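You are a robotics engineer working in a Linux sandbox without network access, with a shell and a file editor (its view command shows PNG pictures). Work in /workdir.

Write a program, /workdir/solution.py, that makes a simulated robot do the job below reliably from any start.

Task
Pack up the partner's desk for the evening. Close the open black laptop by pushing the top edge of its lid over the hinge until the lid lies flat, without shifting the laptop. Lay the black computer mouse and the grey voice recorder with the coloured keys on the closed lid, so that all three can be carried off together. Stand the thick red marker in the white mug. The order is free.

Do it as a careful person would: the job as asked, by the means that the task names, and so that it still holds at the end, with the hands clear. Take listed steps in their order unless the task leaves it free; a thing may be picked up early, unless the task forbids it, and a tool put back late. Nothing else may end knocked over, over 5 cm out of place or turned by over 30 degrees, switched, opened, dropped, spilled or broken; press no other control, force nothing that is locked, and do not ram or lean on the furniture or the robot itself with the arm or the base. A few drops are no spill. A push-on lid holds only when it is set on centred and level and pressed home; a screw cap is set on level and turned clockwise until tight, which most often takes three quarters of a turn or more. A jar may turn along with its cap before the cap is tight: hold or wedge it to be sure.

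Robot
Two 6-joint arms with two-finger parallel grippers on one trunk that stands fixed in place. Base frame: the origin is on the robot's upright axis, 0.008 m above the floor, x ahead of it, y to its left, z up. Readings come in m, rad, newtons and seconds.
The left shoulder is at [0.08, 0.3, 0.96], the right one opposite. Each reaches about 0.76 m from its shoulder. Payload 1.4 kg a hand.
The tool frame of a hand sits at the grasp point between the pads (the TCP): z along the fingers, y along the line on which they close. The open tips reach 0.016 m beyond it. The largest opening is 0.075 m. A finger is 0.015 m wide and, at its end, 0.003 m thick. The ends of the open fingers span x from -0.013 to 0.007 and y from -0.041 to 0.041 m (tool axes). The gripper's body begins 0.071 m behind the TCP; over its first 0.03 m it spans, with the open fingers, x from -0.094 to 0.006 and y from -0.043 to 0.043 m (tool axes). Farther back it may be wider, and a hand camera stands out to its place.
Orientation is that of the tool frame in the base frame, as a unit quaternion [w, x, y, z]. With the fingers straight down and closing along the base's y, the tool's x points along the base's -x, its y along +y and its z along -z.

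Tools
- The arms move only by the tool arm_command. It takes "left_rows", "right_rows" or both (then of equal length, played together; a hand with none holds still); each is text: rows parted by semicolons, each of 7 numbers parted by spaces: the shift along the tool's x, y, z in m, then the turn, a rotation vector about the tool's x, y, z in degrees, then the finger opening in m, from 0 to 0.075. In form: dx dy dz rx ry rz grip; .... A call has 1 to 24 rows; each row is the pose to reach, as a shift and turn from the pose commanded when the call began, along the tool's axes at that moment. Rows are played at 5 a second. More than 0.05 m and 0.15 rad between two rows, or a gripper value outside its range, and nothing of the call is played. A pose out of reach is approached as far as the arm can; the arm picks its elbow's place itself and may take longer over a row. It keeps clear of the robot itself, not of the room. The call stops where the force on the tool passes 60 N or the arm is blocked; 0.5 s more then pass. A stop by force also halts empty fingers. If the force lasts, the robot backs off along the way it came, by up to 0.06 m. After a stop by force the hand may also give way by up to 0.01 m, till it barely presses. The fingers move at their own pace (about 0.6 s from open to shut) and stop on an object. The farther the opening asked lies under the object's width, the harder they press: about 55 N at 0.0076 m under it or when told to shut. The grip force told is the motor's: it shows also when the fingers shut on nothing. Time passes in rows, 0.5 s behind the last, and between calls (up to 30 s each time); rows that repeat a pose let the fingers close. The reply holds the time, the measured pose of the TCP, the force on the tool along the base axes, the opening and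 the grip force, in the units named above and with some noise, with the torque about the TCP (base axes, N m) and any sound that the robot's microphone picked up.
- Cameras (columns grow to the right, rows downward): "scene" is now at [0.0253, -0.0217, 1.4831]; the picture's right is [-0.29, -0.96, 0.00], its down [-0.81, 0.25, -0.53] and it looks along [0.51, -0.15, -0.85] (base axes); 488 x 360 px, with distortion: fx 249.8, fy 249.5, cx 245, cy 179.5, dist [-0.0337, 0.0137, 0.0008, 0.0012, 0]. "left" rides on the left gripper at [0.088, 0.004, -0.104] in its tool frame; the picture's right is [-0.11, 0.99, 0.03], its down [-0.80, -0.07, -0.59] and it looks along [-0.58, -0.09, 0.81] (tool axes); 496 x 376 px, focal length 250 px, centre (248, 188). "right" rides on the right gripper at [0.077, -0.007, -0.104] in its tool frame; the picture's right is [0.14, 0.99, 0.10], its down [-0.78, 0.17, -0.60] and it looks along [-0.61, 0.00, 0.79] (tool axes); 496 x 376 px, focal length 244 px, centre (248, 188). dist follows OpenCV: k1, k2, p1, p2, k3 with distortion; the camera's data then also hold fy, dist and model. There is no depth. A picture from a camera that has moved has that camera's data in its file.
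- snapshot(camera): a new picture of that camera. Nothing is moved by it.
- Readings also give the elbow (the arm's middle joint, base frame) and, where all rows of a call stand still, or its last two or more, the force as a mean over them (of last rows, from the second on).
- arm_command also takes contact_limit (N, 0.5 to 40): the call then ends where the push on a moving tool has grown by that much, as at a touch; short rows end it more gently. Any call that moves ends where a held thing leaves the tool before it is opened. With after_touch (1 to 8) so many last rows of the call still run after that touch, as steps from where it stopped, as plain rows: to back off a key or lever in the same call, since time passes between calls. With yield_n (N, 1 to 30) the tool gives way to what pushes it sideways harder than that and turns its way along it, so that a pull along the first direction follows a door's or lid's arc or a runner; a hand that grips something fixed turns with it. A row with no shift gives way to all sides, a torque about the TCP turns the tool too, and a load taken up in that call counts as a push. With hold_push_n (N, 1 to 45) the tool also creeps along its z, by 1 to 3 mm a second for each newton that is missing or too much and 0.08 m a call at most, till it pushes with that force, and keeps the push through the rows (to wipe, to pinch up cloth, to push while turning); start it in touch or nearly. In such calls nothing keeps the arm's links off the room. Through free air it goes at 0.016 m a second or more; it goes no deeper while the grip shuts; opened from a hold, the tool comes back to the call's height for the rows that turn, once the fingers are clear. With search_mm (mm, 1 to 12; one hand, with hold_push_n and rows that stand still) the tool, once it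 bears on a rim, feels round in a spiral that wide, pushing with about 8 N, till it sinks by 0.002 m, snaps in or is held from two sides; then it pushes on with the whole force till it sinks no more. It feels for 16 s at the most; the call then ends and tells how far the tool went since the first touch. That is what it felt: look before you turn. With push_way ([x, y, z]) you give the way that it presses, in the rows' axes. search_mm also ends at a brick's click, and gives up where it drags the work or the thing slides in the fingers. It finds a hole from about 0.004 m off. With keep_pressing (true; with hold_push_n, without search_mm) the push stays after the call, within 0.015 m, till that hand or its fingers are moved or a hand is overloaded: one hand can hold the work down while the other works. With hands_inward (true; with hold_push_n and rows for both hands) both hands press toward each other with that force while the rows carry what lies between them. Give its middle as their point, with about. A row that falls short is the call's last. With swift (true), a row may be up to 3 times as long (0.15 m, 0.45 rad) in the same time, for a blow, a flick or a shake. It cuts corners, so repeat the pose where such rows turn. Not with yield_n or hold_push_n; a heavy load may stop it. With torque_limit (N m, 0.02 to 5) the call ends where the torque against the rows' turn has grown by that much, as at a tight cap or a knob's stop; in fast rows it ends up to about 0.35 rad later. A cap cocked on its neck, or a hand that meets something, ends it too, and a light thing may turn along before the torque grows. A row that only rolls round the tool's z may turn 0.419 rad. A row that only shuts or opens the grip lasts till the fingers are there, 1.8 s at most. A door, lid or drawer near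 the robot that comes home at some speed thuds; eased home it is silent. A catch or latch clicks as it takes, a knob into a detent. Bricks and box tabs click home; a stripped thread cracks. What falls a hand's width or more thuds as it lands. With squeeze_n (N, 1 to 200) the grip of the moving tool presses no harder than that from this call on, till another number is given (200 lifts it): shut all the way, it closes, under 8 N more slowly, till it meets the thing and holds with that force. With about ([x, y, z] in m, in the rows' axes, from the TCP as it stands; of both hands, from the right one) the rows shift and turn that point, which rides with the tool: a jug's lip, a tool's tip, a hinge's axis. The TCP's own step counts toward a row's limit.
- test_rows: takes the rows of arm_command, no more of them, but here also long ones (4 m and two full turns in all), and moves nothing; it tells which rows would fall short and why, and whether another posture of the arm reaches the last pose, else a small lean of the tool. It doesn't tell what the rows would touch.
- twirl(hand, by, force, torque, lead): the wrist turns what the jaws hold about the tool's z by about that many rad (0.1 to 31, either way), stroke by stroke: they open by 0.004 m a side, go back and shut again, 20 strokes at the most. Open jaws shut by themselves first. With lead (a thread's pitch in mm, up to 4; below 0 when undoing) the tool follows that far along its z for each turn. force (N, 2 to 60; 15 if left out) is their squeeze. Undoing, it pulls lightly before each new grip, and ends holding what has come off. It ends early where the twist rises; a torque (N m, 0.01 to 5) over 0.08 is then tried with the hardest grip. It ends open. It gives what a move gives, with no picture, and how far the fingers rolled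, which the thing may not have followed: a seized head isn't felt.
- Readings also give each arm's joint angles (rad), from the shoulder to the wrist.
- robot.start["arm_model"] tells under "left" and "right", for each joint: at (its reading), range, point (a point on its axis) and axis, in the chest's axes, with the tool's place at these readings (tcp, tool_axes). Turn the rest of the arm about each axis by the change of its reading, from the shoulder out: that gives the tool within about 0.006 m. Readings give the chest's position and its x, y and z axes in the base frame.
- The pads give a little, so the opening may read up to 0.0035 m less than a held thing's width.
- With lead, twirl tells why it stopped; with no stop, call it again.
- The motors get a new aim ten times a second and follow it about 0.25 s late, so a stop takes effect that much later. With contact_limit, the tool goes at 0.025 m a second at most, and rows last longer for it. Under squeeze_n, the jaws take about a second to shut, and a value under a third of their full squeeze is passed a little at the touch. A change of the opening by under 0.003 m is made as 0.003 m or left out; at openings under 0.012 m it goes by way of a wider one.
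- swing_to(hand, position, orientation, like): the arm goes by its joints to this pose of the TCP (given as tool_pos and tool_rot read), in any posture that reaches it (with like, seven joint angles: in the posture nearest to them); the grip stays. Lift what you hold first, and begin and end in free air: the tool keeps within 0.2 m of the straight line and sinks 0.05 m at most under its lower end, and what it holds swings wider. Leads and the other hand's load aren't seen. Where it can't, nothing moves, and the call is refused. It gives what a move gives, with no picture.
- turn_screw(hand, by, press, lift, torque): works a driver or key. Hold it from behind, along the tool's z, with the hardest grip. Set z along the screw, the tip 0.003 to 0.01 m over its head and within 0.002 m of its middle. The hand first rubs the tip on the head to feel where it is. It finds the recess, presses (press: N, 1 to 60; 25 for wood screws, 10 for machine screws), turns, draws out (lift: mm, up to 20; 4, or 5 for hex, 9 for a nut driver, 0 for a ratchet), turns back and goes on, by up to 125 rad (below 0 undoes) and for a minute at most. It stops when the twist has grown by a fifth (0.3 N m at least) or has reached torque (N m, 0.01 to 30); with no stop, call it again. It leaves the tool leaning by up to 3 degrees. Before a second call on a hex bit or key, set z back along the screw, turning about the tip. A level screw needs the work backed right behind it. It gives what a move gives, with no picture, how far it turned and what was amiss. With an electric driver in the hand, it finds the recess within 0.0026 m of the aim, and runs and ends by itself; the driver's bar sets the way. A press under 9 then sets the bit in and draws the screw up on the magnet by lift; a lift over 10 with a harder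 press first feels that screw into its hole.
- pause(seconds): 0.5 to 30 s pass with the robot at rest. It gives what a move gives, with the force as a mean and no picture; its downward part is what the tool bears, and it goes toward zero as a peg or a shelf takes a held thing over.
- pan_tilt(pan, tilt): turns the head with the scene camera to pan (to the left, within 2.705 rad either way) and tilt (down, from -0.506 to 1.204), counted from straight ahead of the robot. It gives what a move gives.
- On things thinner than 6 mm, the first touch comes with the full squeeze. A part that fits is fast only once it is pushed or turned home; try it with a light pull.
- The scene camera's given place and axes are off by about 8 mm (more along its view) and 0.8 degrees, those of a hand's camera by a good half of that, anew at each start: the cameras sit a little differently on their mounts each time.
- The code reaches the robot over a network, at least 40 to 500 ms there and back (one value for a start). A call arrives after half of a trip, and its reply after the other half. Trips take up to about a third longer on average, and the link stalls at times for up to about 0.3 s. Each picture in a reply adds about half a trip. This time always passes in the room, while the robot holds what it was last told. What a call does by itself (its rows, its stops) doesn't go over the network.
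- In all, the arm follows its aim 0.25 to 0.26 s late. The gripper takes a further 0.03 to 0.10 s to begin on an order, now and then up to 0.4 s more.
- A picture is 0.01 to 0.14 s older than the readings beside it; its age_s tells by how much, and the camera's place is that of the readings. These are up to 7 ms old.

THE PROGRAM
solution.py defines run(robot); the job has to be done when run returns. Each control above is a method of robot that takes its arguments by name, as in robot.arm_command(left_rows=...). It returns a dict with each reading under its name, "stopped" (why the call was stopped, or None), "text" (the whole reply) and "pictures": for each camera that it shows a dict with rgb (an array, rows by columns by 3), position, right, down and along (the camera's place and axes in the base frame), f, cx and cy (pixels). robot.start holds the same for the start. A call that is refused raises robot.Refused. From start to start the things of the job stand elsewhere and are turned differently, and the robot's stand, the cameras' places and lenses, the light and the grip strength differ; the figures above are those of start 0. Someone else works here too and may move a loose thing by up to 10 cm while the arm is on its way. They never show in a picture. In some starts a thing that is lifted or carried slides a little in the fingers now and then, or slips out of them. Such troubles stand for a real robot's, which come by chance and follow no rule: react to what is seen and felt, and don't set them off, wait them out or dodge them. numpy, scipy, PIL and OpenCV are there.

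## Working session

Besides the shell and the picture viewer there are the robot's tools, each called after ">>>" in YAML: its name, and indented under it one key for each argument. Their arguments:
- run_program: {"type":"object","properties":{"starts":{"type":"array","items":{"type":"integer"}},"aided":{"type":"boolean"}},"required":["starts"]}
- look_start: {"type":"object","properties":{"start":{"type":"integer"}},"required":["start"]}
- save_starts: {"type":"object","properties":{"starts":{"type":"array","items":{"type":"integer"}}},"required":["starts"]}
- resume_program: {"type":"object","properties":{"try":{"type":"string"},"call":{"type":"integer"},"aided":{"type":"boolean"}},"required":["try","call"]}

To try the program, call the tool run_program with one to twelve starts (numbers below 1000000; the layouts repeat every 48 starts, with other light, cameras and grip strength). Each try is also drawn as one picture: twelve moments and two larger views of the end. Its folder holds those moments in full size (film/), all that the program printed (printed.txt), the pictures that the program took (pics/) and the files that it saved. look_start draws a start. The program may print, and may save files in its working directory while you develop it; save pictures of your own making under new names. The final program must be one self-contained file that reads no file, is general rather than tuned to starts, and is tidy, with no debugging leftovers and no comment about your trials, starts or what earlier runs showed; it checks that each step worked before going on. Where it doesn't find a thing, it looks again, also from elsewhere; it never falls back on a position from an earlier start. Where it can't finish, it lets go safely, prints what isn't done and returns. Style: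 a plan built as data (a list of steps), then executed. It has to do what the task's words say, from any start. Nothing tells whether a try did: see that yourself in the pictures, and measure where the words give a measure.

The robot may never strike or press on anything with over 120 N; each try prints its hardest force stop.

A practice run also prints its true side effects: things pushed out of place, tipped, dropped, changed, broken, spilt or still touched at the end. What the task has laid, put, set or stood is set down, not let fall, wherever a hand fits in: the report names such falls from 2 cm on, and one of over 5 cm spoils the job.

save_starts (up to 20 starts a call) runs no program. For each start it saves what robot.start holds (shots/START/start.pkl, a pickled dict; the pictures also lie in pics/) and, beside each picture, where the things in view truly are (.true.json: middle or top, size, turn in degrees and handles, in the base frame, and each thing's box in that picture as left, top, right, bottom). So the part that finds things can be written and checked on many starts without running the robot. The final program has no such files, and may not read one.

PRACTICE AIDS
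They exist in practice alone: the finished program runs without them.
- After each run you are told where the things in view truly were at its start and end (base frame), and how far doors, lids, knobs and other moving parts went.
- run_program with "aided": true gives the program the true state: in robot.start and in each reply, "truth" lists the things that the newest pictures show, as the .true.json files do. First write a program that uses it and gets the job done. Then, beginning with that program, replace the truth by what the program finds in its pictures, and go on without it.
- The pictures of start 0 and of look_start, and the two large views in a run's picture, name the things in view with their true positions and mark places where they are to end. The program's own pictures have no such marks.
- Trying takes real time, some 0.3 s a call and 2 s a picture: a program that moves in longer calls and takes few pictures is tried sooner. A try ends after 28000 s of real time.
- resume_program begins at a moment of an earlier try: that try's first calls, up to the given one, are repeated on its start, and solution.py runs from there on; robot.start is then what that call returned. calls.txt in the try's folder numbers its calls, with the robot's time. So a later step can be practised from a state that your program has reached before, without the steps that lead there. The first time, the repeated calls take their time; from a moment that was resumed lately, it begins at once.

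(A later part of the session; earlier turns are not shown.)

```bash
cd /workdir/dev; cat parts/30_world.py parts/50_planning.py
```

```text
# ---------------------------------------------------------------- the things

# Length, width and height of each kind of thing.
SIZES = {"mouse": (0.112, 0.063, 0.038), "recorder": (0.14, 0.056, 0.022),
         "marker": (0.138, 0.016, 0.016), "mug": (0.078, 0.078, 0.095)}


@dataclass
class Solid:
    """A box, widened sideways by a radius."""

    middle: np.ndarray
    rot: np.ndarray
    half: np.ndarray
    radius: float = 0.0

    def distance(self, points):
        x, y, z = np.moveaxis(np.abs((points - self.middle) @ self.rot) - self.half, -1, 0)
        side = np.hypot(np.maximum(x, 0), np.maximum(y, 0)) + np.minimum(np.maximum(x, y), 0) - self.radius
        return np.hypot(np.maximum(side, 0), np.maximum(z, 0)) + np.minimum(np.maximum(side, z), 0)


def clearance(points, radii, solids):
    least = np.ones(points.shape[:-2])
    for solid in solids:
        least = np.minimum(least, (solid.distance(points) - radii).min(axis=-1))
    return least


@dataclass
class Thing:
    """A loose thing: the middle of its underside and the heading of its length (of a mug, its handle)."""

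    name: str
    foot: np.ndarray
    yaw: float
    size: np.ndarray

    def solids(self):
        middle, rot = self.foot + UP * self.size[2] / 2, frame(self.yaw)
        if self.name == "mug":
            return [Solid(middle, rot, self.size * UP / 2, self.size[0] / 2),
                    Solid(middle + rot @ [0.055, 0.0, 0.005], rot, np.array([0.015, 0.0, 0.035]), 0.008)]
        radius = self.size[1] * (0.4 if self.name == "mouse" else 0.1)
        return [Solid(middle, rot, self.size / 2 - [radius, radius, 0.0], radius)]

    def underside(self):
        """Points round the underside, in the thing's own axes."""
        return grid(np.linspace(-0.5, 0.5, 5), [-0.5, 0.5], [0.0]) * self.size


@dataclass
class Laptop:
    """The middle of the laptop's underside, the heading from its hinge to its front, and its lid's angle."""

    foot: np.ndarray
    yaw: float
    angle: float

    DEPTH, WIDTH, BASE, LID, HINGE = 0.245, 0.36, 0.015, 0.008, (-0.12, 0.0, 0.02)
    LENGTH = DEPTH / 2 - HINGE[0]
    SHUT_HEIGHT = HINGE[2] + LID / 2

    @property
    def hinge(self):
        return self.foot + frame(self.yaw) @ self.HINGE

    def lid_axes(self, angle):
        """Columns: from the hinge to the top edge, along the hinge, and out of the lid's back."""
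        return frame(self.yaw) @ turn([0.0, -angle, 0.0])

    def solids(self):
        axes = self.lid_axes(self.angle)
        base, lid = np.array([[self.DEPTH, self.WIDTH, self.BASE], [self.LENGTH, self.WIDTH, self.LID]]) / 2
        return [Solid(self.foot + base * UP, frame(self.yaw), base), Solid(self.hinge + lid[0] * axes[:, 0], axes, lid)]

    def margin(self, points):
        """How far points lie inside the laptop's outline, seen from above."""
        local = np.abs((points - self.foot) @ frame(self.yaw))
        return np.minimum(self.DEPTH / 2 - local[..., 0], self.WIDTH / 2 - local[..., 1])


@dataclass
class World:
    """What is known of the desk: its height, the things on it and the middles of its bare patches."""

    desk: float
    laptop: Laptop = None
    things: dict = field(default_factory=dict)
    bare: np.ndarray = None

    def solids(self, *without):
        known = {"laptop": self.laptop, **self.things}
        return [solid for name, thing in known.items() if thing and name not in without for solid in thing.solids()]


# ---------------------------------------------------------------- planning

OPENINGS = {"mouse": OPEN, "recorder": OPEN, "marker": 0.05}
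TIP_GAP = 0.003
RELAY_COST = 2.5


@dataclass
class Grasp:
    """The tool's pose in the axes of a thing, which is counted as heading along yaw."""

    arm: Arm
    yaw: float
    pos: np.ndarray
    rot: np.ndarray

    def tool(self, foot, axes):
        return foot + axes @ self.pos, axes @ self.rot

    def load(self, thing):
        """Points of the held thing in the tool's axes."""
        return (thing.underside() - self.pos) @ self.rot


def hover_height(thing):
    return thing.size[2] + 0.02


def holds(thing, tilts, leans, shifts):
    """Ways to take a thing across its width: tool positions and axes in the thing's frame, and their costs."""
    tilt, lean, shift = grid(np.radians(tilts), np.radians(leans), shifts).T
    rot = Rotation.from_euler("YX", np.column_stack([-tilt, lean])).as_matrix() @ FINGERS_DOWN
    tips = carry(finger_points(thing.size[1], FINGER[:2]), np.zeros((len(rot), 3)), rot)
    pos = rot[..., 2] * (TIP_GAP - tips[..., 2].min(axis=1) - thing.size[2] / 2)[:, None] / rot[:, 2:, 2]
    pos += np.outer(shift, [1.0, 0.0, 0.0]) + thing.size * UP / 2
    return pos, rot, (tilt / 0.9) ** 2 + (lean / 0.14) ** 2


def pose_cost(arm, pos, rot, opening, solids, floor, lift):
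    """The cost of tool poses that are come down to from lift above; infinite where that cannot be done."""
    angles, cost = arm.strain(pos, rot)
    cost = np.maximum(cost, arm.strain(pos + lift * UP, rot)[1])
    able = np.isfinite(cost)
    points, radii = arm.spheres(angles[able], opening)
    above = (points[..., 2] - radii)[:, len(finger_points(opening, FINGER[:2])):].min(axis=1) - floor
    cost[able] += 4 * shortfall(clearance(points, radii, solids), 0.002, 0.025) + 2 * shortfall(above, 0.006, 0.02)
    return cost


def hold_costs(arm, thing, ways, feet, yaws, solids):
    """The cost of each way to hold the thing (last axis) where it lies at each of the feet and yaws."""
    pos, rot, _ = ways
    axes = frame(yaws)
    return pose_cost(arm, carry(pos, feet, axes), axes[:, None] @ rot, OPENINGS[thing.name], solids,
                     feet[:, 2].max(initial=0.0), hover_height(thing))


def pick_costs(world, arm, thing, ways):
    """The cost of each way to take the thing where it lies, from either end."""
    yaws = thing.yaw + np.array([0.0, np.pi])
    beneath = ["laptop"] if thing.foot[2] > world.desk + 0.01 else []
    solids = world.solids(thing.name, *beneath)
    return hold_costs(arm, thing, ways, np.array([thing.foot] * 2), yaws, solids) + ways[2]


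def berths(world, thing, spots, turns, on_lid):
    """Feet and yaws at which the thing would lie free, with their costs; the second half is the first, reversed."""
    index, yaws = grid(range(len(spots)), world.laptop.yaw + np.arange(turns) * np.pi / turns).T
    feet = spots[index.astype(int)]
    outline = carry(thing.underside(), feet, frame(yaws))
    solids = world.solids(thing.name, *(["laptop"] if on_lid else []))
    cost = 2 * shortfall(clearance(outline + 0.01 * UP, 0.0, solids), 0.015, 0.045)
    if on_lid:
        cost += 4 * shortfall(world.laptop.margin(outline).min(axis=1), 0.012, 0.05)
    free = np.isfinite(cost)
    return np.tile(feet[free], (2, 1)), np.concatenate([yaws[free], yaws[free] + np.pi]), np.tile(cost[free], 2)


def lid_spots(world):
    local = grid(np.linspace(-0.075, 0.075, 7), np.linspace(-0.125, 0.125, 11), [Laptop.SHUT_HEIGHT])
    return carry(local, world.laptop.foot, frame(world.laptop.yaw))


def lid_costs(world, arms, thing, ways):
    """Berths on the lid, and the cost of laying the thing there: by arm, berth and way to hold it."""
    feet, yaws, cost = berths(world, thing, lid_spots(world), 12, True)
    solids = world.solids(thing.name, "laptop")
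    return feet, yaws, np.array([hold_costs(arm, thing, ways, feet, yaws, solids) + cost[:, None] for arm in arms])


def crowding(world, arms, thing, feet, yaws, follower):
    """For each berth of the thing, the cost of the best berth that it leaves to the thing that follows."""
    ways = holds(follower, [0, 20, 40], [0], [0.0])
    other_feet, other_yaws, costs = lid_costs(world, arms, follower, ways)
    costs = (costs + ways[2]).min(axis=(0, 2)).reshape(2, -1).min(axis=0)
    span = replace(follower, size=follower.size + [0.0, 0.02, 0.0]).underside()
    outlines = carry(span, other_feet, frame(other_yaws))[:len(costs)] + 0.01 * UP
    gaps = [clearance(outlines, 0.0, replace(thing, foot=foot, yaw=yaw).solids()) for foot, yaw in zip(feet, yaws)]
    return np.minimum((costs + 2 * shortfall(np.array(gaps), 0.02, 0.045)).min(axis=1), 10.0)


def plan_transfer(world, arms, thing, follower):
    """The next move of a thing toward the lid: a grasp and the foot and yaw to lay it at, or None.

    Where no single grasp serves at both ends, the thing is first laid down on a bare patch of the desk.
    """
    ways = holds(thing, np.arange(-30, 50, 7.5), [-12, -6, 0, 6, 12], [0.0])
    picks = np.array([pick_costs(world, arm, thing, ways) for arm in arms])
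    useful = picks.min(axis=(0, 1)) < picks.min() + 2 * RELAY_COST
    if not useful.any():
        return None
    ways, picks = tuple(part[useful] for part in ways), picks[..., useful]
    feet, yaws, costs = lid_costs(world, arms, thing, ways)
    if follower and len(feet):
        costs += crowding(world, arms, thing, feet, yaws, follower)[:, None]
    if (costs + picks.min(axis=1)[:, None]).min(initial=np.inf) > picks.min() + RELAY_COST:
        later = holds(thing, [0, 20, 40], [0], [0.0])
        lid_feet, lid_yaws, ends = lid_costs(world, arms, thing, later)
        if follower and len(lid_feet):
            ends += crowding(world, arms, thing, lid_feet, lid_yaws, follower)[:, None]
        ends = ends.min(axis=1, initial=np.inf) + later[2]
        stops, stop_yaws, stop_cost = berths(world, thing, world.bare, 6, False)
        solids = world.solids(thing.name)
        onward = np.array([hold_costs(arm, thing, later, stops, stop_yaws, solids) for arm in arms]) + ends[:, None]
        stop_cost += np.tile(onward.min(axis=(0, 2)).reshape(2, -1).min(axis=0), 2)
        stop_cost += RELAY_COST + np.linalg.norm(stops - thing.foot, axis=1)
        best = np.argsort(stop_cost)[:200]
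        stops, stop_yaws, stop_cost = stops[best], stop_yaws[best], stop_cost[best]
        relays = np.array([hold_costs(arm, thing, ways, stops, stop_yaws, solids) for arm in arms])
        feet, yaws = np.concatenate([feet, stops]), np.concatenate([yaws, stop_yaws])
        costs = np.concatenate([costs, relays + stop_cost[:, None]], axis=1)
    costs = costs + picks.min(axis=1)[:, None]
    if not np.isfinite(costs).any():
        return None
    hand, berth, way = np.unravel_index(costs.argmin(), costs.shape)
    end = picks[hand, :, way].argmin()
    DEBUG('transfer cost', costs.min(), 'pick', picks[hand, end, way], 'best pick', picks.min())
    return Grasp(arms[hand], thing.yaw + end * np.pi, ways[0][way], ways[1][way]), feet[berth], yaws[berth]


def standing_poses(mug, marker):
    """Frames of a marker that stands in the mug with its front end up, and their costs."""
    yaw, lean = grid(np.radians(np.arange(0, 360, 10)), np.radians([0, 8, 16])).T
    axes = frame(yaw) @ Rotation.from_euler("Y", lean[:, None] - np.pi / 2).as_matrix()
    middle = mug.foot + UP * (0.008 + 0.045 * np.cos(lean))[:, None] + axes[..., 0] * (marker.size[0] / 2 - 0.045)
    return middle - axes[..., 2] * marker.size[2] / 2, axes, ((lean - 0.14) / 0.25) ** 2


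def standing_costs(world, arm, marker, pos, rot):
    """The cost of each standing pose (first axis) with each way to hold the marker."""
    feet, axes, cost = standing_poses(world.things["mug"], marker)
    return cost[:, None] + pose_cost(arm, carry(pos, feet, axes), axes[:, None] @ rot, 0.035,
                                     world.solids("marker"), world.desk, world.things["mug"].size[2] + 0.02)


def plan_marker_grasp(world, arms, marker):
    """A grasp near one end of the lying marker with which it can then be stood in the mug, or None."""
    pos, rot, cost = holds(marker, np.arange(-30, 50, 7.5), [-12, -6, 0, 6, 12], [-0.042, 0.042])
    ends = frame(np.pi * (pos[:, 0] < 0))
    ways = (ends @ pos[..., None])[..., 0], ends @ rot, cost
    picks = np.array([pick_costs(world, arm, marker, ways) for arm in arms])
    costs = picks + np.array([standing_costs(world, arm, marker, *ways[:2]).min(axis=0) for arm in arms])[:, None]
    if not np.isfinite(costs).any():
        return None
    hand, end, way = np.unravel_index(costs.argmin(), costs.shape)
    DEBUG('marker cost', costs.min(), 'pick', picks[hand, end, way])
    return Grasp(arms[hand], marker.yaw + end * np.pi, ways[0][way], ways[1][way])


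def route(world, arm, goal, load=None, ignore=()):
    """Postures that take the hand, with the points of its load, to the goal as low as the things allow."""
    solids = world.solids(*ignore)
    (start, end), (start_rot, end_rot) = arm.kin.pose(np.array([arm.aim, goal]))
    best, best_excess = None, -0.02
    for rise in (0.0, 0.015, 0.03, 0.05, 0.08, 0.11, 0.15, 0.19, 0.24, 0.3, 0.36):
        level = min(start[2], end[2]) + rise
        up, down = (arm.within_reach(np.linspace(pos, pos + UP * max(level - pos[2], 0), 2 + int(max(level - pos[2], 0) / 0.03)), rot)
                    for pos, rot in ((start, start_rot), (end, end_rot)))
        pos, rot = arm.kin.pose(np.linspace(up[-1], down[-1], 3 + int(np.abs(up[-1] - down[-1]).max() / 0.07)))
        pos[:, 2] = np.linspace(pos[0, 2], pos[-1, 2], len(pos))
        path = np.vstack([up[:-1], arm.within_reach(pos, rot), down[-2::-1]])
        pos, rot = arm.kin.pose(path)
        points, radii = arm.spheres(path, arm.width)
        gap = np.minimum(clearance(points, radii, solids), (points[..., 2] - radii).min(axis=1) - world.desk)
        if load is not None:
            points = carry(load, pos, rot)
            gap = np.minimum(gap, np.minimum(clearance(points, 0.0, solids), points[..., 2].min(axis=1) - world.desk) + 0.012)
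        way = np.r_[0.0, np.cumsum(np.linalg.norm(np.diff(pos, axis=0), axis=1))]
        wanted = np.minimum(0.035, np.minimum(gap[0] + 0.15 * way, gap[-1] + 0.15 * (way[-1] - way)) - 0.008)
        excess = (gap - wanted).min()
        if excess >= 0:
            return path
        if excess > best_excess + 0.002 and gap.min() >= min(0.005, gap[0], gap[-1]) - 0.002:
            best, best_excess = path, excess
    if best is None:
        raise Setback(f"no clear way for the {arm.side} arm")
    return best


def aimed(arm, target, pitch, side, roll):
    """Tool axes for the given wrist angles, with the arm turned so that the fingertips meet the target."""
    angles = np.stack(np.broadcast_arrays(0.0, 0.0, 0.0, pitch, side, roll), axis=-1)
    rot = arm.kin.pose(angles)[1]
    offset = target - arm.kin.base
    aside = (rot @ (TIP - arm.kin.wrist_in_tool))[..., 1] / np.hypot(offset[..., 0], offset[..., 1])
    return frame(np.arctan2(offset[..., 1], offset[..., 0]) - np.arcsin(np.clip(aside, -1, 1))) @ rot


def lid_contact(laptop, angle, edge, rot):
    """Where the shut fingers bear on the lid at a point of its top edge.

    Fingers that reach over the edge bear on it with their side, the others with their tips just inside it.
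    Gives the tool's position, the direction in which it comes free, and the angle between the fingers and the lid.
    """
    overlap = 0.032
    radial, along, back = laptop.lid_axes(angle).T
    edge = edge + back * laptop.LID / 2
    free = unit(np.cross(along, rot[..., 2]))
    tips = carry(finger_points(0.0, FINGER[:1]), -rot @ TIP, rot)
    flank = carry(finger_points(0.0, np.array([[TIP[2] - overlap, -0.028, 0.011]])), -rot @ TIP, rot)
    bearing = np.take_along_axis(flank, dot(flank, free[..., None, :]).argmin(axis=-1)[..., None, None], axis=-2)
    taper = dot(tips - bearing, free[..., None, :]).min(axis=-1) / overlap
    over = dot(tips - bearing, back).min(axis=-1) > 0
    slant = over * np.maximum(np.arctan2(dot(free, radial), dot(free, back)) + taper, 0)
    bearing = bearing[..., 0, :] - along * dot(bearing, along)
    with_side = edge - bearing - 0.02 * np.sin(slant)[..., None] ** 2 * free
    with_tip = edge - overlap * radial - back * dot(tips, back).min(axis=-1)[..., None]
    return np.where(over[..., None], with_side, with_tip) - rot @ TIP, np.where(over[..., None], free, back), slant


def plan_lid_push(world, arms):
    """The arm that shuts the lid, and its postures: clear above the edge, behind it, and along its arc."""
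    laptop, plans = world.laptop, []
    place, side, roll, steepest = grid(np.linspace(-0.14, 0.14, 9), np.linspace(-0.5, 0.5, 5),
                                       np.linspace(-1.6, 1.6, 9), np.radians([60, 75, 90])).T
    pitches = np.radians(np.arange(90, 3, -2.0))
    every, fingers = np.arange(len(place)), len(finger_points(0.0, FINGER[:4]))
    for arm in arms:
        path, worst, first_free = [], 0.0, None
        for angle in np.linspace(laptop.angle, 0, 2 + int(laptop.angle / (7 * DEG))):
            radial, along, _ = laptop.lid_axes(angle).T
            edge = (laptop.hinge + laptop.LENGTH * radial + np.outer(place, along))[:, None]
            rot = aimed(arm, edge, np.minimum(pitches, steepest[:, None]), side[:, None], roll[:, None])
            pos, free, slant = lid_contact(laptop, angle, edge, rot)
            angles, cost = arm.strain(pos, rot)
            if not path:
                cost = np.maximum(cost, arm.strain(pos + 0.035 * free, rot)[1])
            pick = every, (0.3 * cost - 2 * pitches).argmin(axis=1)
            points, radii = arm.spheres(angles[pick], 0.0)
            gap = np.minimum(clearance(points, radii, world.solids("laptop")),
                             clearance(points[:, fingers:], radii[fingers:], replace(laptop, angle=angle).solids()))
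            worst = np.maximum(worst, cost[pick] + 2 * slant[pick] ** 2 + 4 * shortfall(gap, -0.03, 0.035))
            first_free = free[pick] if not path else first_free
            path.append(angles[pick])
        total = worst + (place / 0.2) ** 2 + 0.2 * (side ** 2 + 0.3 * roll ** 2 - steepest)
        best = total.argmin()
        DEBUG('lid', arm.side, total[best], place[best], side[best], roll[best], np.degrees(np.array(path)[[0, -1], best, 1:4].sum(axis=1)))
        plans.append((total[best], arm, np.array(path)[:, best], first_free[best]))
    cost, arm, path, free = min(plans, key=lambda plan: plan[0])
    if not np.isfinite(cost):
        raise Setback("the lid's top edge is out of reach")
    pos, rot = arm.kin.pose(path[0])
    behind = pos + 0.035 * free
    top = laptop.hinge[2] + laptop.LENGTH * np.sin(laptop.angle)
    above = behind + UP * max(top + 0.04 - (behind + rot @ TIP)[2], 0.01)
    return arm, arm.within_reach(above, rot), arm.within_reach(behind, rot), path
```

```bash
cd /workdir/dev; cat parts/60_steps.py; cat build.py tail.py common.py truth.py eyes_truth.py
```

```text
# ---------------------------------------------------------------- the steps


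class Job:
    """The steps of the job, each of which checks its own outcome."""

    def __init__(self, robot):
        self.robot = robot
        self.arms = [Arm(robot, "left"), Arm(robot, "right")]
        self.eyes = Eyes(robot, self.arms)
        self.world = None

    def travel(self, arm, pos, rot, load=None, ignore=()):
        arm.follow(route(self.world, arm, arm.within_reach(pos, rot), load, ignore), pace=0.04 if load is None else 0.025)

    def survey(self):
        for arm in self.arms:
            if np.abs(arm.aim - arm.rest).max() > 0.1:
                arm.follow(route(self.world, arm, arm.rest))
        self.world = self.eyes.survey(self.world)

    def clear_view(self):
        for arm in self.arms:
            arm.anchor()
            arm.follow([arm.rest])
        self.survey()

    def shut_lid(self):
        arm, above, behind, path = plan_lid_push(self.world, self.arms)
        arm.set_grip(0.0)
        arm.follow(route(self.world, arm, above))
        arm.follow([behind], pace=0.02)
        for part in np.array_split(path, 8):
            arm.follow(part, pace=0.012)
            DEBUG('lid', (arm.pos - arm.kin.pose(arm.aim)[0]) * 1000, arm.reply[arm.side + '_force'], self.eyes.lid(arm))
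        DEBUG('sink', arm.sink(0.02), (arm.pos + arm.rot @ TIP)[2] - self.world.desk, arm.reply[arm.side + '_force'])
        arm.glide(0.08 * UP)
        self.survey()

    def pick(self, grasp, thing):
        arm, lift = grasp.arm, hover_height(thing)
        arm.set_grip(OPENINGS[thing.name])
        pos, rot = grasp.tool(thing.foot, frame(grasp.yaw))
        self.travel(arm, pos + (lift + 0.03) * UP, rot)
        self.eyes.peek(arm)
        arm.glide(-0.03 * UP)
        arm.settle(pos + lift * UP, rot)
        DEBUG('hover', (arm.pos - pos - lift * UP) * 1000)
        self.eyes.peek(arm)
        arm.glide(-(lift - 0.008) * UP)
        arm.settle(pos, rot, rounds=2)
        DEBUG('down', (arm.pos - pos) * 1000, arm.reply[arm.side + '_force'])
        self.eyes.peek(arm)
        arm.set_grip(0.0)
        DEBUG('grip', arm.width)
        arm.glide(0.045 * UP)
        DEBUG('lifted', arm.width)
        self.eyes.peek(arm)

    def lay_on_lid(self, name, follower):
        for _ in range(3):
            thing = self.world.things[name]
            if thing.foot[2] > self.world.desk + 0.01:
                return
            plan = plan_transfer(self.world, self.arms, thing, self.world.things.get(follower))
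            if plan is None:
                self.drag(thing)
                self.survey()
                continue
            grasp, foot, yaw = plan
            arm = grasp.arm
            self.pick(grasp, thing)
            pos, rot = grasp.tool(foot, frame(yaw))
            self.travel(arm, pos + 0.025 * UP, rot, grasp.load(thing), [name])
            DEBUG('sink', arm.sink(0.04), (arm.pos - pos) * 1000, arm.reply[arm.side + '_force'], arm.width)
            arm.set_grip(OPEN)
            arm.glide((hover_height(thing) + 0.02) * UP)
            self.survey()
            DEBUG('laid', (self.world.things[name].foot - foot) * 1000)

    def drag(self, thing):
        arm = min(self.arms, key=lambda arm: np.linalg.norm(thing.foot - arm.kin.base))
        top = thing.foot + thing.size * UP
        pitch, side, roll = grid(np.radians(np.arange(10, 91, 2.5)), [-0.4, 0, 0.4], np.linspace(-1.6, 1.6, 9)).T
        rot = aimed(arm, top, pitch, side, roll)
        cost = pose_cost(arm, top - rot @ TIP, rot, 0.0, self.world.solids(thing.name), self.world.desk, 0.03) - 3 * pitch
        rot = rot[cost.argmin()]
        DEBUG('drag', arm.side, cost.min(), pitch[cost.argmin()], roll[cost.argmin()])
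        arm.set_grip(0.0)
        self.travel(arm, top - rot @ TIP + 0.03 * UP, rot)
        arm.settle(top - rot @ TIP + 0.025 * UP, rot)
        self.eyes.peek(arm)
        DEBUG('sink', arm.sink(0.04), (arm.pos + rot @ TIP - top) * 1000, arm.reply[arm.side + '_force'])
        for _ in range(4):
            arm.glide(-0.025 * heading(arm.aim[0]), pace=0.008)
            DEBUG('dragged', (arm.pos + rot @ TIP - top) * 1000, arm.reply[arm.side + '_force'], self.eyes.now(arm).things[thing.name].foot - thing.foot)
        self.eyes.peek(arm)
        arm.glide(0.06 * UP)

    def stand_marker(self):
        marker, mug = self.world.things["marker"], self.world.things["mug"]
        grasp = plan_marker_grasp(self.world, self.arms, marker)
        arm = grasp.arm
        self.pick(grasp, marker)
        feet, axes, _ = standing_poses(mug, marker)
        best = standing_costs(self.world, arm, marker, grasp.pos[None], grasp.rot[None]).argmin()
        pos, rot = grasp.tool(feet[best], axes[best])
        self.travel(arm, pos + (mug.size[2] + 0.02) * UP, rot, grasp.load(marker), ["marker"])
        arm.settle(pos + (mug.size[2] + 0.02) * UP, rot, 0.004)
        self.eyes.peek(arm)
        self.eyes.survey(self.world)
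        arm.glide(-mug.size[2] * UP)
        DEBUG('sink', arm.sink(0.025), (arm.pos - pos) * 1000, arm.reply[arm.side + '_force'], arm.width)
        self.eyes.peek(arm)
        arm.set_grip(0.035)
        arm.glide(0.06 * unit(UP - rot[:, 2]))
        self.survey()


def run(robot):
    job = Job(robot)
    for name, *args in [("clear_view",), ("shut_lid",), ("lay_on_lid", "recorder", "mouse"), ("lay_on_lid", "mouse", None), ("stand_marker",)]:
        DEBUG(name, args)
        try:
            getattr(job, name)(*args)
        except Setback as setback:
            print(setback)
            for arm in job.arms:
                arm.glide(0.05 * UP)
                arm.anchor()
            job.survey()
import glob,sys,re
mode=sys.argv[1] if len(sys.argv)>1 else 'dev'
src=''.join(open(f).read() for f in sorted(glob.glob('/workdir/dev/parts/*.py')))
if mode=='final':
    src=''.join(l for l in src.splitlines(True) if not l.strip().startswith('DEBUG('))
    open('/workdir/solution.py','w').write(src)
else:
    src+=open('/workdir/dev/tail.py').read()
    open('/workdir/dev/sol.py','w').write(src)
    for extra in sys.argv[2:]: src+=open(extra).read()
    open('/workdir/solution.py','w').write(src)


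def DEBUG(*a):
    print('  #', *[np.round(x, 4) if isinstance(x, (float, np.ndarray)) else x for x in a])


_run = run


def run(robot):
    import pickle, traceback
    log = [('start', {}, robot.start)]

    class Logged:
        Refused, start = robot.Refused, robot.start

        def __getattr__(self, name):
            def call(**kw):
                reply = getattr(robot, name)(**kw)
                log.append((name, kw, reply))
                extra = [l for l in reply['text'].splitlines() if not l.startswith(('left_', 'right_', 'left joints', 'right joints', 'chest', 'head', 'time', 'taken', 'truth', 'stops so'))]
                if extra: DEBUG('call', len(log) - 1, extra)
                return reply
            return call
    import io, contextlib, sys
    buf = io.StringIO()
    try:
        with contextlib.redirect_stdout(buf):
            try:
                _run(Logged())
            except Exception:
                print(traceback.format_exc()[-900:])
    finally:
        open('debug.txt', 'w').write(buf.getvalue())
        print(''.join(l for l in buf.getvalue().splitlines(True) if not l.startswith('  #')), end='')
        pickle.dump(log, open('log.pkl', 'wb'))
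import pickle, json, numpy as np, cv2, os
def load(s):
    d=pickle.load(open(f'/workdir/shots/{s}/start.pkl','rb'))
    T={}
    for c in ['left','right','scene']:
        for t in json.load(open(f'/workdir/shots/{s}/pics/000_{c}.true.json'))['things']:
            T[t['name']]=t
    return d,T
def starts():
    return sorted(int(x) for x in os.listdir('/workdir/shots'))
def sheet(ims,cols,path,scale=1):
    h=max(i.shape[0] for i in ims); w=max(i.shape[1] for i in ims)
    rows=(len(ims)+cols-1)//cols
    S=np.zeros((rows*h,cols*w,3),np.uint8)
    for k,i in enumerate(ims):
        if i.ndim==2: i=np.dstack([i]*3)
        S[k//cols*h:k//cols*h+i.shape[0],k%cols*w:k%cols*w+i.shape[1]]=i
    if scale!=1: S=cv2.resize(S,None,fx=scale,fy=scale,interpolation=cv2.INTER_CUBIC)
    cv2.imwrite(path,S[:,:,::-1])
from scipy.spatial.transform import Rotation
from scipy.optimize import least_squares
import itertools
np.set_printoptions(precision=4,suppress=True,linewidth=160)
def rotm(q): return Rotation.from_quat(q,scalar_first=True).as_matrix()
def proj(c,P,dp=np.zeros(3),w=np.zeros(3)):
    A=np.array([c['right'],c['down'],c['along']])@Rotation.from_rotvec(w).as_matrix().T
    q=(np.asarray(P)-c['position']-dp)@A.T; x=q[...,0]/q[...,2];y=q[...,1]/q[...,2]
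    if 'dist' in c:
        k1,k2,p1,p2,k3=c['dist'];r=x*x+y*y;g=1+k1*r+k2*r*r
        x,y=x*g+2*p1*x*y+p2*(r+2*x*x),y*g+p1*(r+2*y*y)+2*p2*x*y
    return np.stack([c['cx']+c['f']*x,c['cy']+c.get('fy',c['f'])*y],-1)
def corners(t):
    return np.array(list(itertools.product([-.5,.5],repeat=3)))*t['size']@Rotation.from_euler('z',t['yaw'],degrees=True).as_matrix().T+t['centre']
def truecam(c,things):
    H,W=c['rgb'].shape[:2]
    def res(x):
        out=[]
        for t in things:
            if 'box' not in t: continue
            b=np.array(t['box'],float); ok=(b>[0,0,0,0])&(b<[W-1,H-1,W-1,H-1])
            if t['name'] in('mug','marker','computer mouse','voice recorder','mobile phone'):
                u=proj(c,corners(t),x[:3],x[3:]); out+=list((np.r_[u.min(0),u.max(0)]-b)[ok])
            elif t['name'].endswith('key') and ok.all():
                out+=list(proj(c,t['centre'],x[:3],x[3:])-(b[:2]+b[2:])/2)
        return np.r_[out,x[:3]/0.03]
    r=least_squares(res,np.zeros(6),loss='soft_l1'); return r.x,np.sqrt(np.mean(r.fun**2)),len(r.fun)-3


def true_world(T):
    desk = T['mug']['foot_top_z'][0] if 'mug' in T else T['partner laptop']['foot_top_z'][0]
    w = World(desk)
    t = T['partner laptop']
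    w.laptop = Laptop(np.array([*t['centre'][:2], desk]), (t['yaw'] - 90) * DEG, T['partner laptop lid']['now'] * DEG)
    for n, k in [('mouse', 'computer mouse'), ('recorder', 'voice recorder'), ('marker', 'marker'), ('mug', 'mug')]:
        if k not in T: continue
        t = T[k]; foot = np.array([*t['centre'][:2], t['foot_top_z'][0]]); yaw = t['yaw'] * DEG; size = np.array(SIZES[n])
        if n in ('mouse', 'recorder'): yaw += np.pi / 2; size = np.array(t['size'])[[1, 0, 2]]
        if n == 'mug': foot = foot - 0.019 * heading(yaw)
        w.things[n] = Thing(n, foot, yaw, size)
    return w


class Eyes:
    def __init__(self, robot, arms):
        self.robot = robot; self.T = {t['name']: t for t in robot.start['truth']}

    def survey(self, world):
        if world is None:
            self.robot.pan_tilt(pan=0.0, tilt=0.95)
        r = self.robot.snapshot(camera='scene'); self.T.update({t['name']: t for t in r['truth']})
        w = true_world(self.T)
        g = grid(np.arange(0.3, 0.6, 0.03), np.arange(-0.3, 0.4, 0.03), [w.desk])
        w.bare = world.bare if world else g[g[:, 0] > w.things['recorder'].foot[0] - 0.02]
        return w

    def now(self, arm):
        self.T.update({t['name']: t for t in arm.reply['truth']}); return true_world(self.T)

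    def lid(self, arm):
        l = self.now(arm).laptop; return round(l.angle / DEG, 1), l.foot[:2]

    def peek(self, arm):
        self.robot.snapshot(camera=arm.side)
```

```bash
cd /workdir; ls . runs runs/006_start4 runs/006_start4/film runs/006_start4/pics; cat dev/feas.py dev/force.py dev/stiff.py; grep -v "call" runs/006_start4/debug.txt | head -30
```

```text
.:
dev
pics
runs
shots
solution.py
start0

runs:
002_start1
004_start0
005_start29
006_start2
006_start4
006_start6
006_start8

runs/006_start4:
calls.txt
debug.txt
film
film.png
log.pkl
pics
printed.txt
solution.py

runs/006_start4/film:
00_0s.png
01_12s.png
02_25s.png
03_44s.png
04_56s.png
05_67s.png
06_83s.png
07_95s.png
08_117s.png
09_141s.png
10_155s.png
11_166s.png

runs/006_start4/pics:
000_left.json
000_left.png
000_right.json
000_right.png
000_scene.json
000_scene.png
007_scene.json
007_scene.png
031_scene.json
031_scene.png
035_left.json
035_left.png
038_left.json
038_left.png
041_left.json
041_left.png
045_left.json
045_left.png
062_scene.json
062_scene.png
066_left.json
066_left.png
070_left.json
070_left.png
074_left.json
074_left.png
077_left.json
077_left.png
097_scene.json
097_scene.png
102_left.json
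102_left.png
105_left.json
105_left.png
108_left.json
108_left.png
111_left.json
111_left.png
116_left.json
116_left.png
117_scene.json
117_scene.png
128_left.json
128_left.png
134_scene.json
134_scene.png
from common import *
import sol,time,sys
from sol import *
exec(open('truth.py').read())
class Rb: pass
def setup(s):
    d,T=load(s); r=Rb(); r.start=d
    arms=[Arm(r,'left'),Arm(r,'right')]; w=true_world(T)
    g=grid(np.arange(0.3,0.7,0.03),np.arange(-0.3,0.4,0.03),[w.desk])
    w.bare=g[g[:,0]>min(w.things['recorder'].foot[0],w.things['marker'].foot[0])-0.02]
    return arms,w
def desc(g):
    z=g.rot[:,2]; return '%s tilt %.0f lean %.0f'%(g.arm.side,np.degrees(np.arctan2(z[0],-z[2])),np.degrees(np.arcsin(z[1])))
if __name__=='__main__':
  out=[]
  sol.DEBUG=lambda *a: out.append(' '.join('%.1f'%x for x in a if not isinstance(x,str)))
  for s in [int(a) for a in sys.argv[1:]] or starts():
    arms,w=setup(s); w.laptop.angle=0; t=time.time(); out.clear()
    for n,f in [('recorder','mouse'),('mouse',None)]:
        for i in range(3):
            p=plan_transfer(w,arms,w.things[n],w.things.get(f))
            if p is None: out.append(n+' NONE |'); break
            g,foot,yaw=p; w.things[n]=replace(w.things[n],foot=foot,yaw=yaw)
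            out.append(n[:3]+' '+desc(g)+(' |' if foot[2]>w.desk+0.01 else ' RELAY'))
            if foot[2]>w.desk+0.01: break
    g=plan_marker_grasp(w,arms,w.things['marker']); out.append('mar '+(desc(g) if g else 'NONE'))
    print(s,'%.0fs'%(time.time()-t),' '.join(out),flush=True)
from stiff import *
KP=np.array([80,80,80,10,10,10.]); B=np.array([0.0045,0.013,0.012,0.007,0.006,0.006])*KP
f=sys.argv[1]
for i,h,l,t,J,r in replay(f+'/log.pkl'):
    if int(sys.argv[2])<=i<=int(sys.argv[3]):
        R=rotm(r[h+'_tool_rot']); Jp=J[:,:3]+np.cross(J[:,3:],R@[0,0,0.0])
        F=np.linalg.lstsq(Jp/B[:,None],KP*l/B,rcond=None)[0]
        T={t['name']:t for t in r.get('truth',[])}
        print(i,h,'push',np.round(F,1),'res',np.round((KP*l-Jp@F)/B,1),'pos',r[h+'_tool_pos'],'pitch %.0f'%np.degrees(np.arcsin(-R[2,2])),T.get('partner laptop lid',{}).get('now'),T.get('partner laptop lid',{}).get('handles'),T.get('partner laptop',{}).get('tilt'))
from common import *
from sol import *
import glob,sys
def replay(path):
    log=pickle.load(open(path,'rb')); d=log[0][2]
    K={h:Kinematics(d['arm_model'][h],np.array(d['chest position'])) for h in ('left','right')}; cmd={}
    for i,(n,kw,r) in enumerate(log):
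        if n=='swing_to': cmd[kw['hand']]=(np.array(kw['position']),rotm(kw['orientation']))
        if n=='arm_command':
            h='left' if 'left_rows' in kw else 'right'; v=np.array(kw[h+'_rows'].split(';')[-1].split(),float)
            p,R=cmd[h]; cmd[h]=(p+R@v[:3],R@turn(v[3:6]*DEG))
            if r['stopped']: cmd[h]=(np.array(r[h+'_tool_pos']),rotm(r[h+'_tool_rot'])); continue
            k=K[h]; q=k.from_readings(r[h+'_joint angles']); a=k.solve(*cmd[h])[0]
            p0,R0=k.pose(q); ps,Rs=k.pose(q+1e-5*np.eye(6)); J=np.c_[(ps-p0),turn_vector(Rs@R0.T)]/1e-5
            yield i,h,a-q,-J@np.r_[r[h+'_force'],r[h+'_moment']],J,r
if __name__=='__main__':
  for f in sorted(glob.glob('/workdir/runs/006_start[246]/log.pkl')):
    for hh in ('left','right'):
        X=np.array([(l,t) for i,h,l,t,J,r in replay(f) if h==hh])
        print(f[-16:-8],hh,' '.join('%.0f(%.2f,%.2f)'%(np.polyfit(X[:,0,j],X[:,1,j],1)[0],np.corrcoef(X[:,0,j],X[:,1,j])[0,1],np.abs(X[:,0,j]).max()) for j in range(6)))
    for i,h,l,t,J,r in replay(f):
        if 10<i<23 and h=='right': print('   ',i,np.round(l*1000).astype(int),np.round(t,2))
  # clear_view []
  # shut_lid []
  # lid left 7.7711 -0.14 0.25 1.2 [ 6.0312 86.5866]
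  # lid right 3.6348 0.07 0.0 0.0 [24.0004 90.    ]
  # lid [23.7253 -2.6038 40.5992] [5.5, 0.2, 1.3] (101.5, array([ 0.535, -0.176]))
  # lid [ 37.4935 -13.8329  39.0557] [8.5, -1.6, 3.2] (101.4, array([ 0.508, -0.173]))
  # lid [ 53.8775 -20.912   49.0792] [3.5, -4.3, 2.8] (101.4, array([ 0.478, -0.167]))
  # lid [ 79.2523 -23.4682  69.4177] [10.3, -5.2, 8.4] (101.4, array([ 0.463, -0.164]))
  # lid [108.6401 -22.8245  95.8012] [10.5, -4.8, 14.8] (101.3, array([ 0.458, -0.162]))
the right arm was stopped: stopped in row 6 (right hand): the arm was blocked (hand on something outside); the commanded pose is now the measured one
  # lay_on_lid ['recorder', 'mouse']
  # transfer cost 0.3385 pick 0.3385 best pick 0.0
  # hover [-0.1249  0.3231 -0.7564]
  # down [-0.2249  0.7231 -0.0564] [-0.7, 0.2, 1.3]
  # grip 0.0558
  # lifted 0.0558
  # sink True [ 1.3692  0.8334 -6.9564] [-2.5, 3.4, 4.4] 0.0558
  # laid [ 1.8078 -5.0296 -9.    ]
  # lay_on_lid ['mouse', None]
  # transfer cost 0.7786 pick 0.7672 best pick 0.5288
  # hover [ 1.4461 -0.3938  1.0437]
  # down [-0.7539  0.5062 -0.7563] [4.2, -0.8, 0.5]
  # grip 0.0645
  # lifted 0.0645
  # sink True [ 1.2346 -3.4123 -4.6563] [0.4, -2.6, 2.0] 0.0645
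  # laid [  0.048  -10.7426  -9.    ]
  # stand_marker []
  # marker cost 0.5757 pick 0.001
  # hover [0.9261 0.4118 0.6   ]
  # down [ 0.5261  0.4118 -0.2   ] [3.0, -0.9, 0.6]
```

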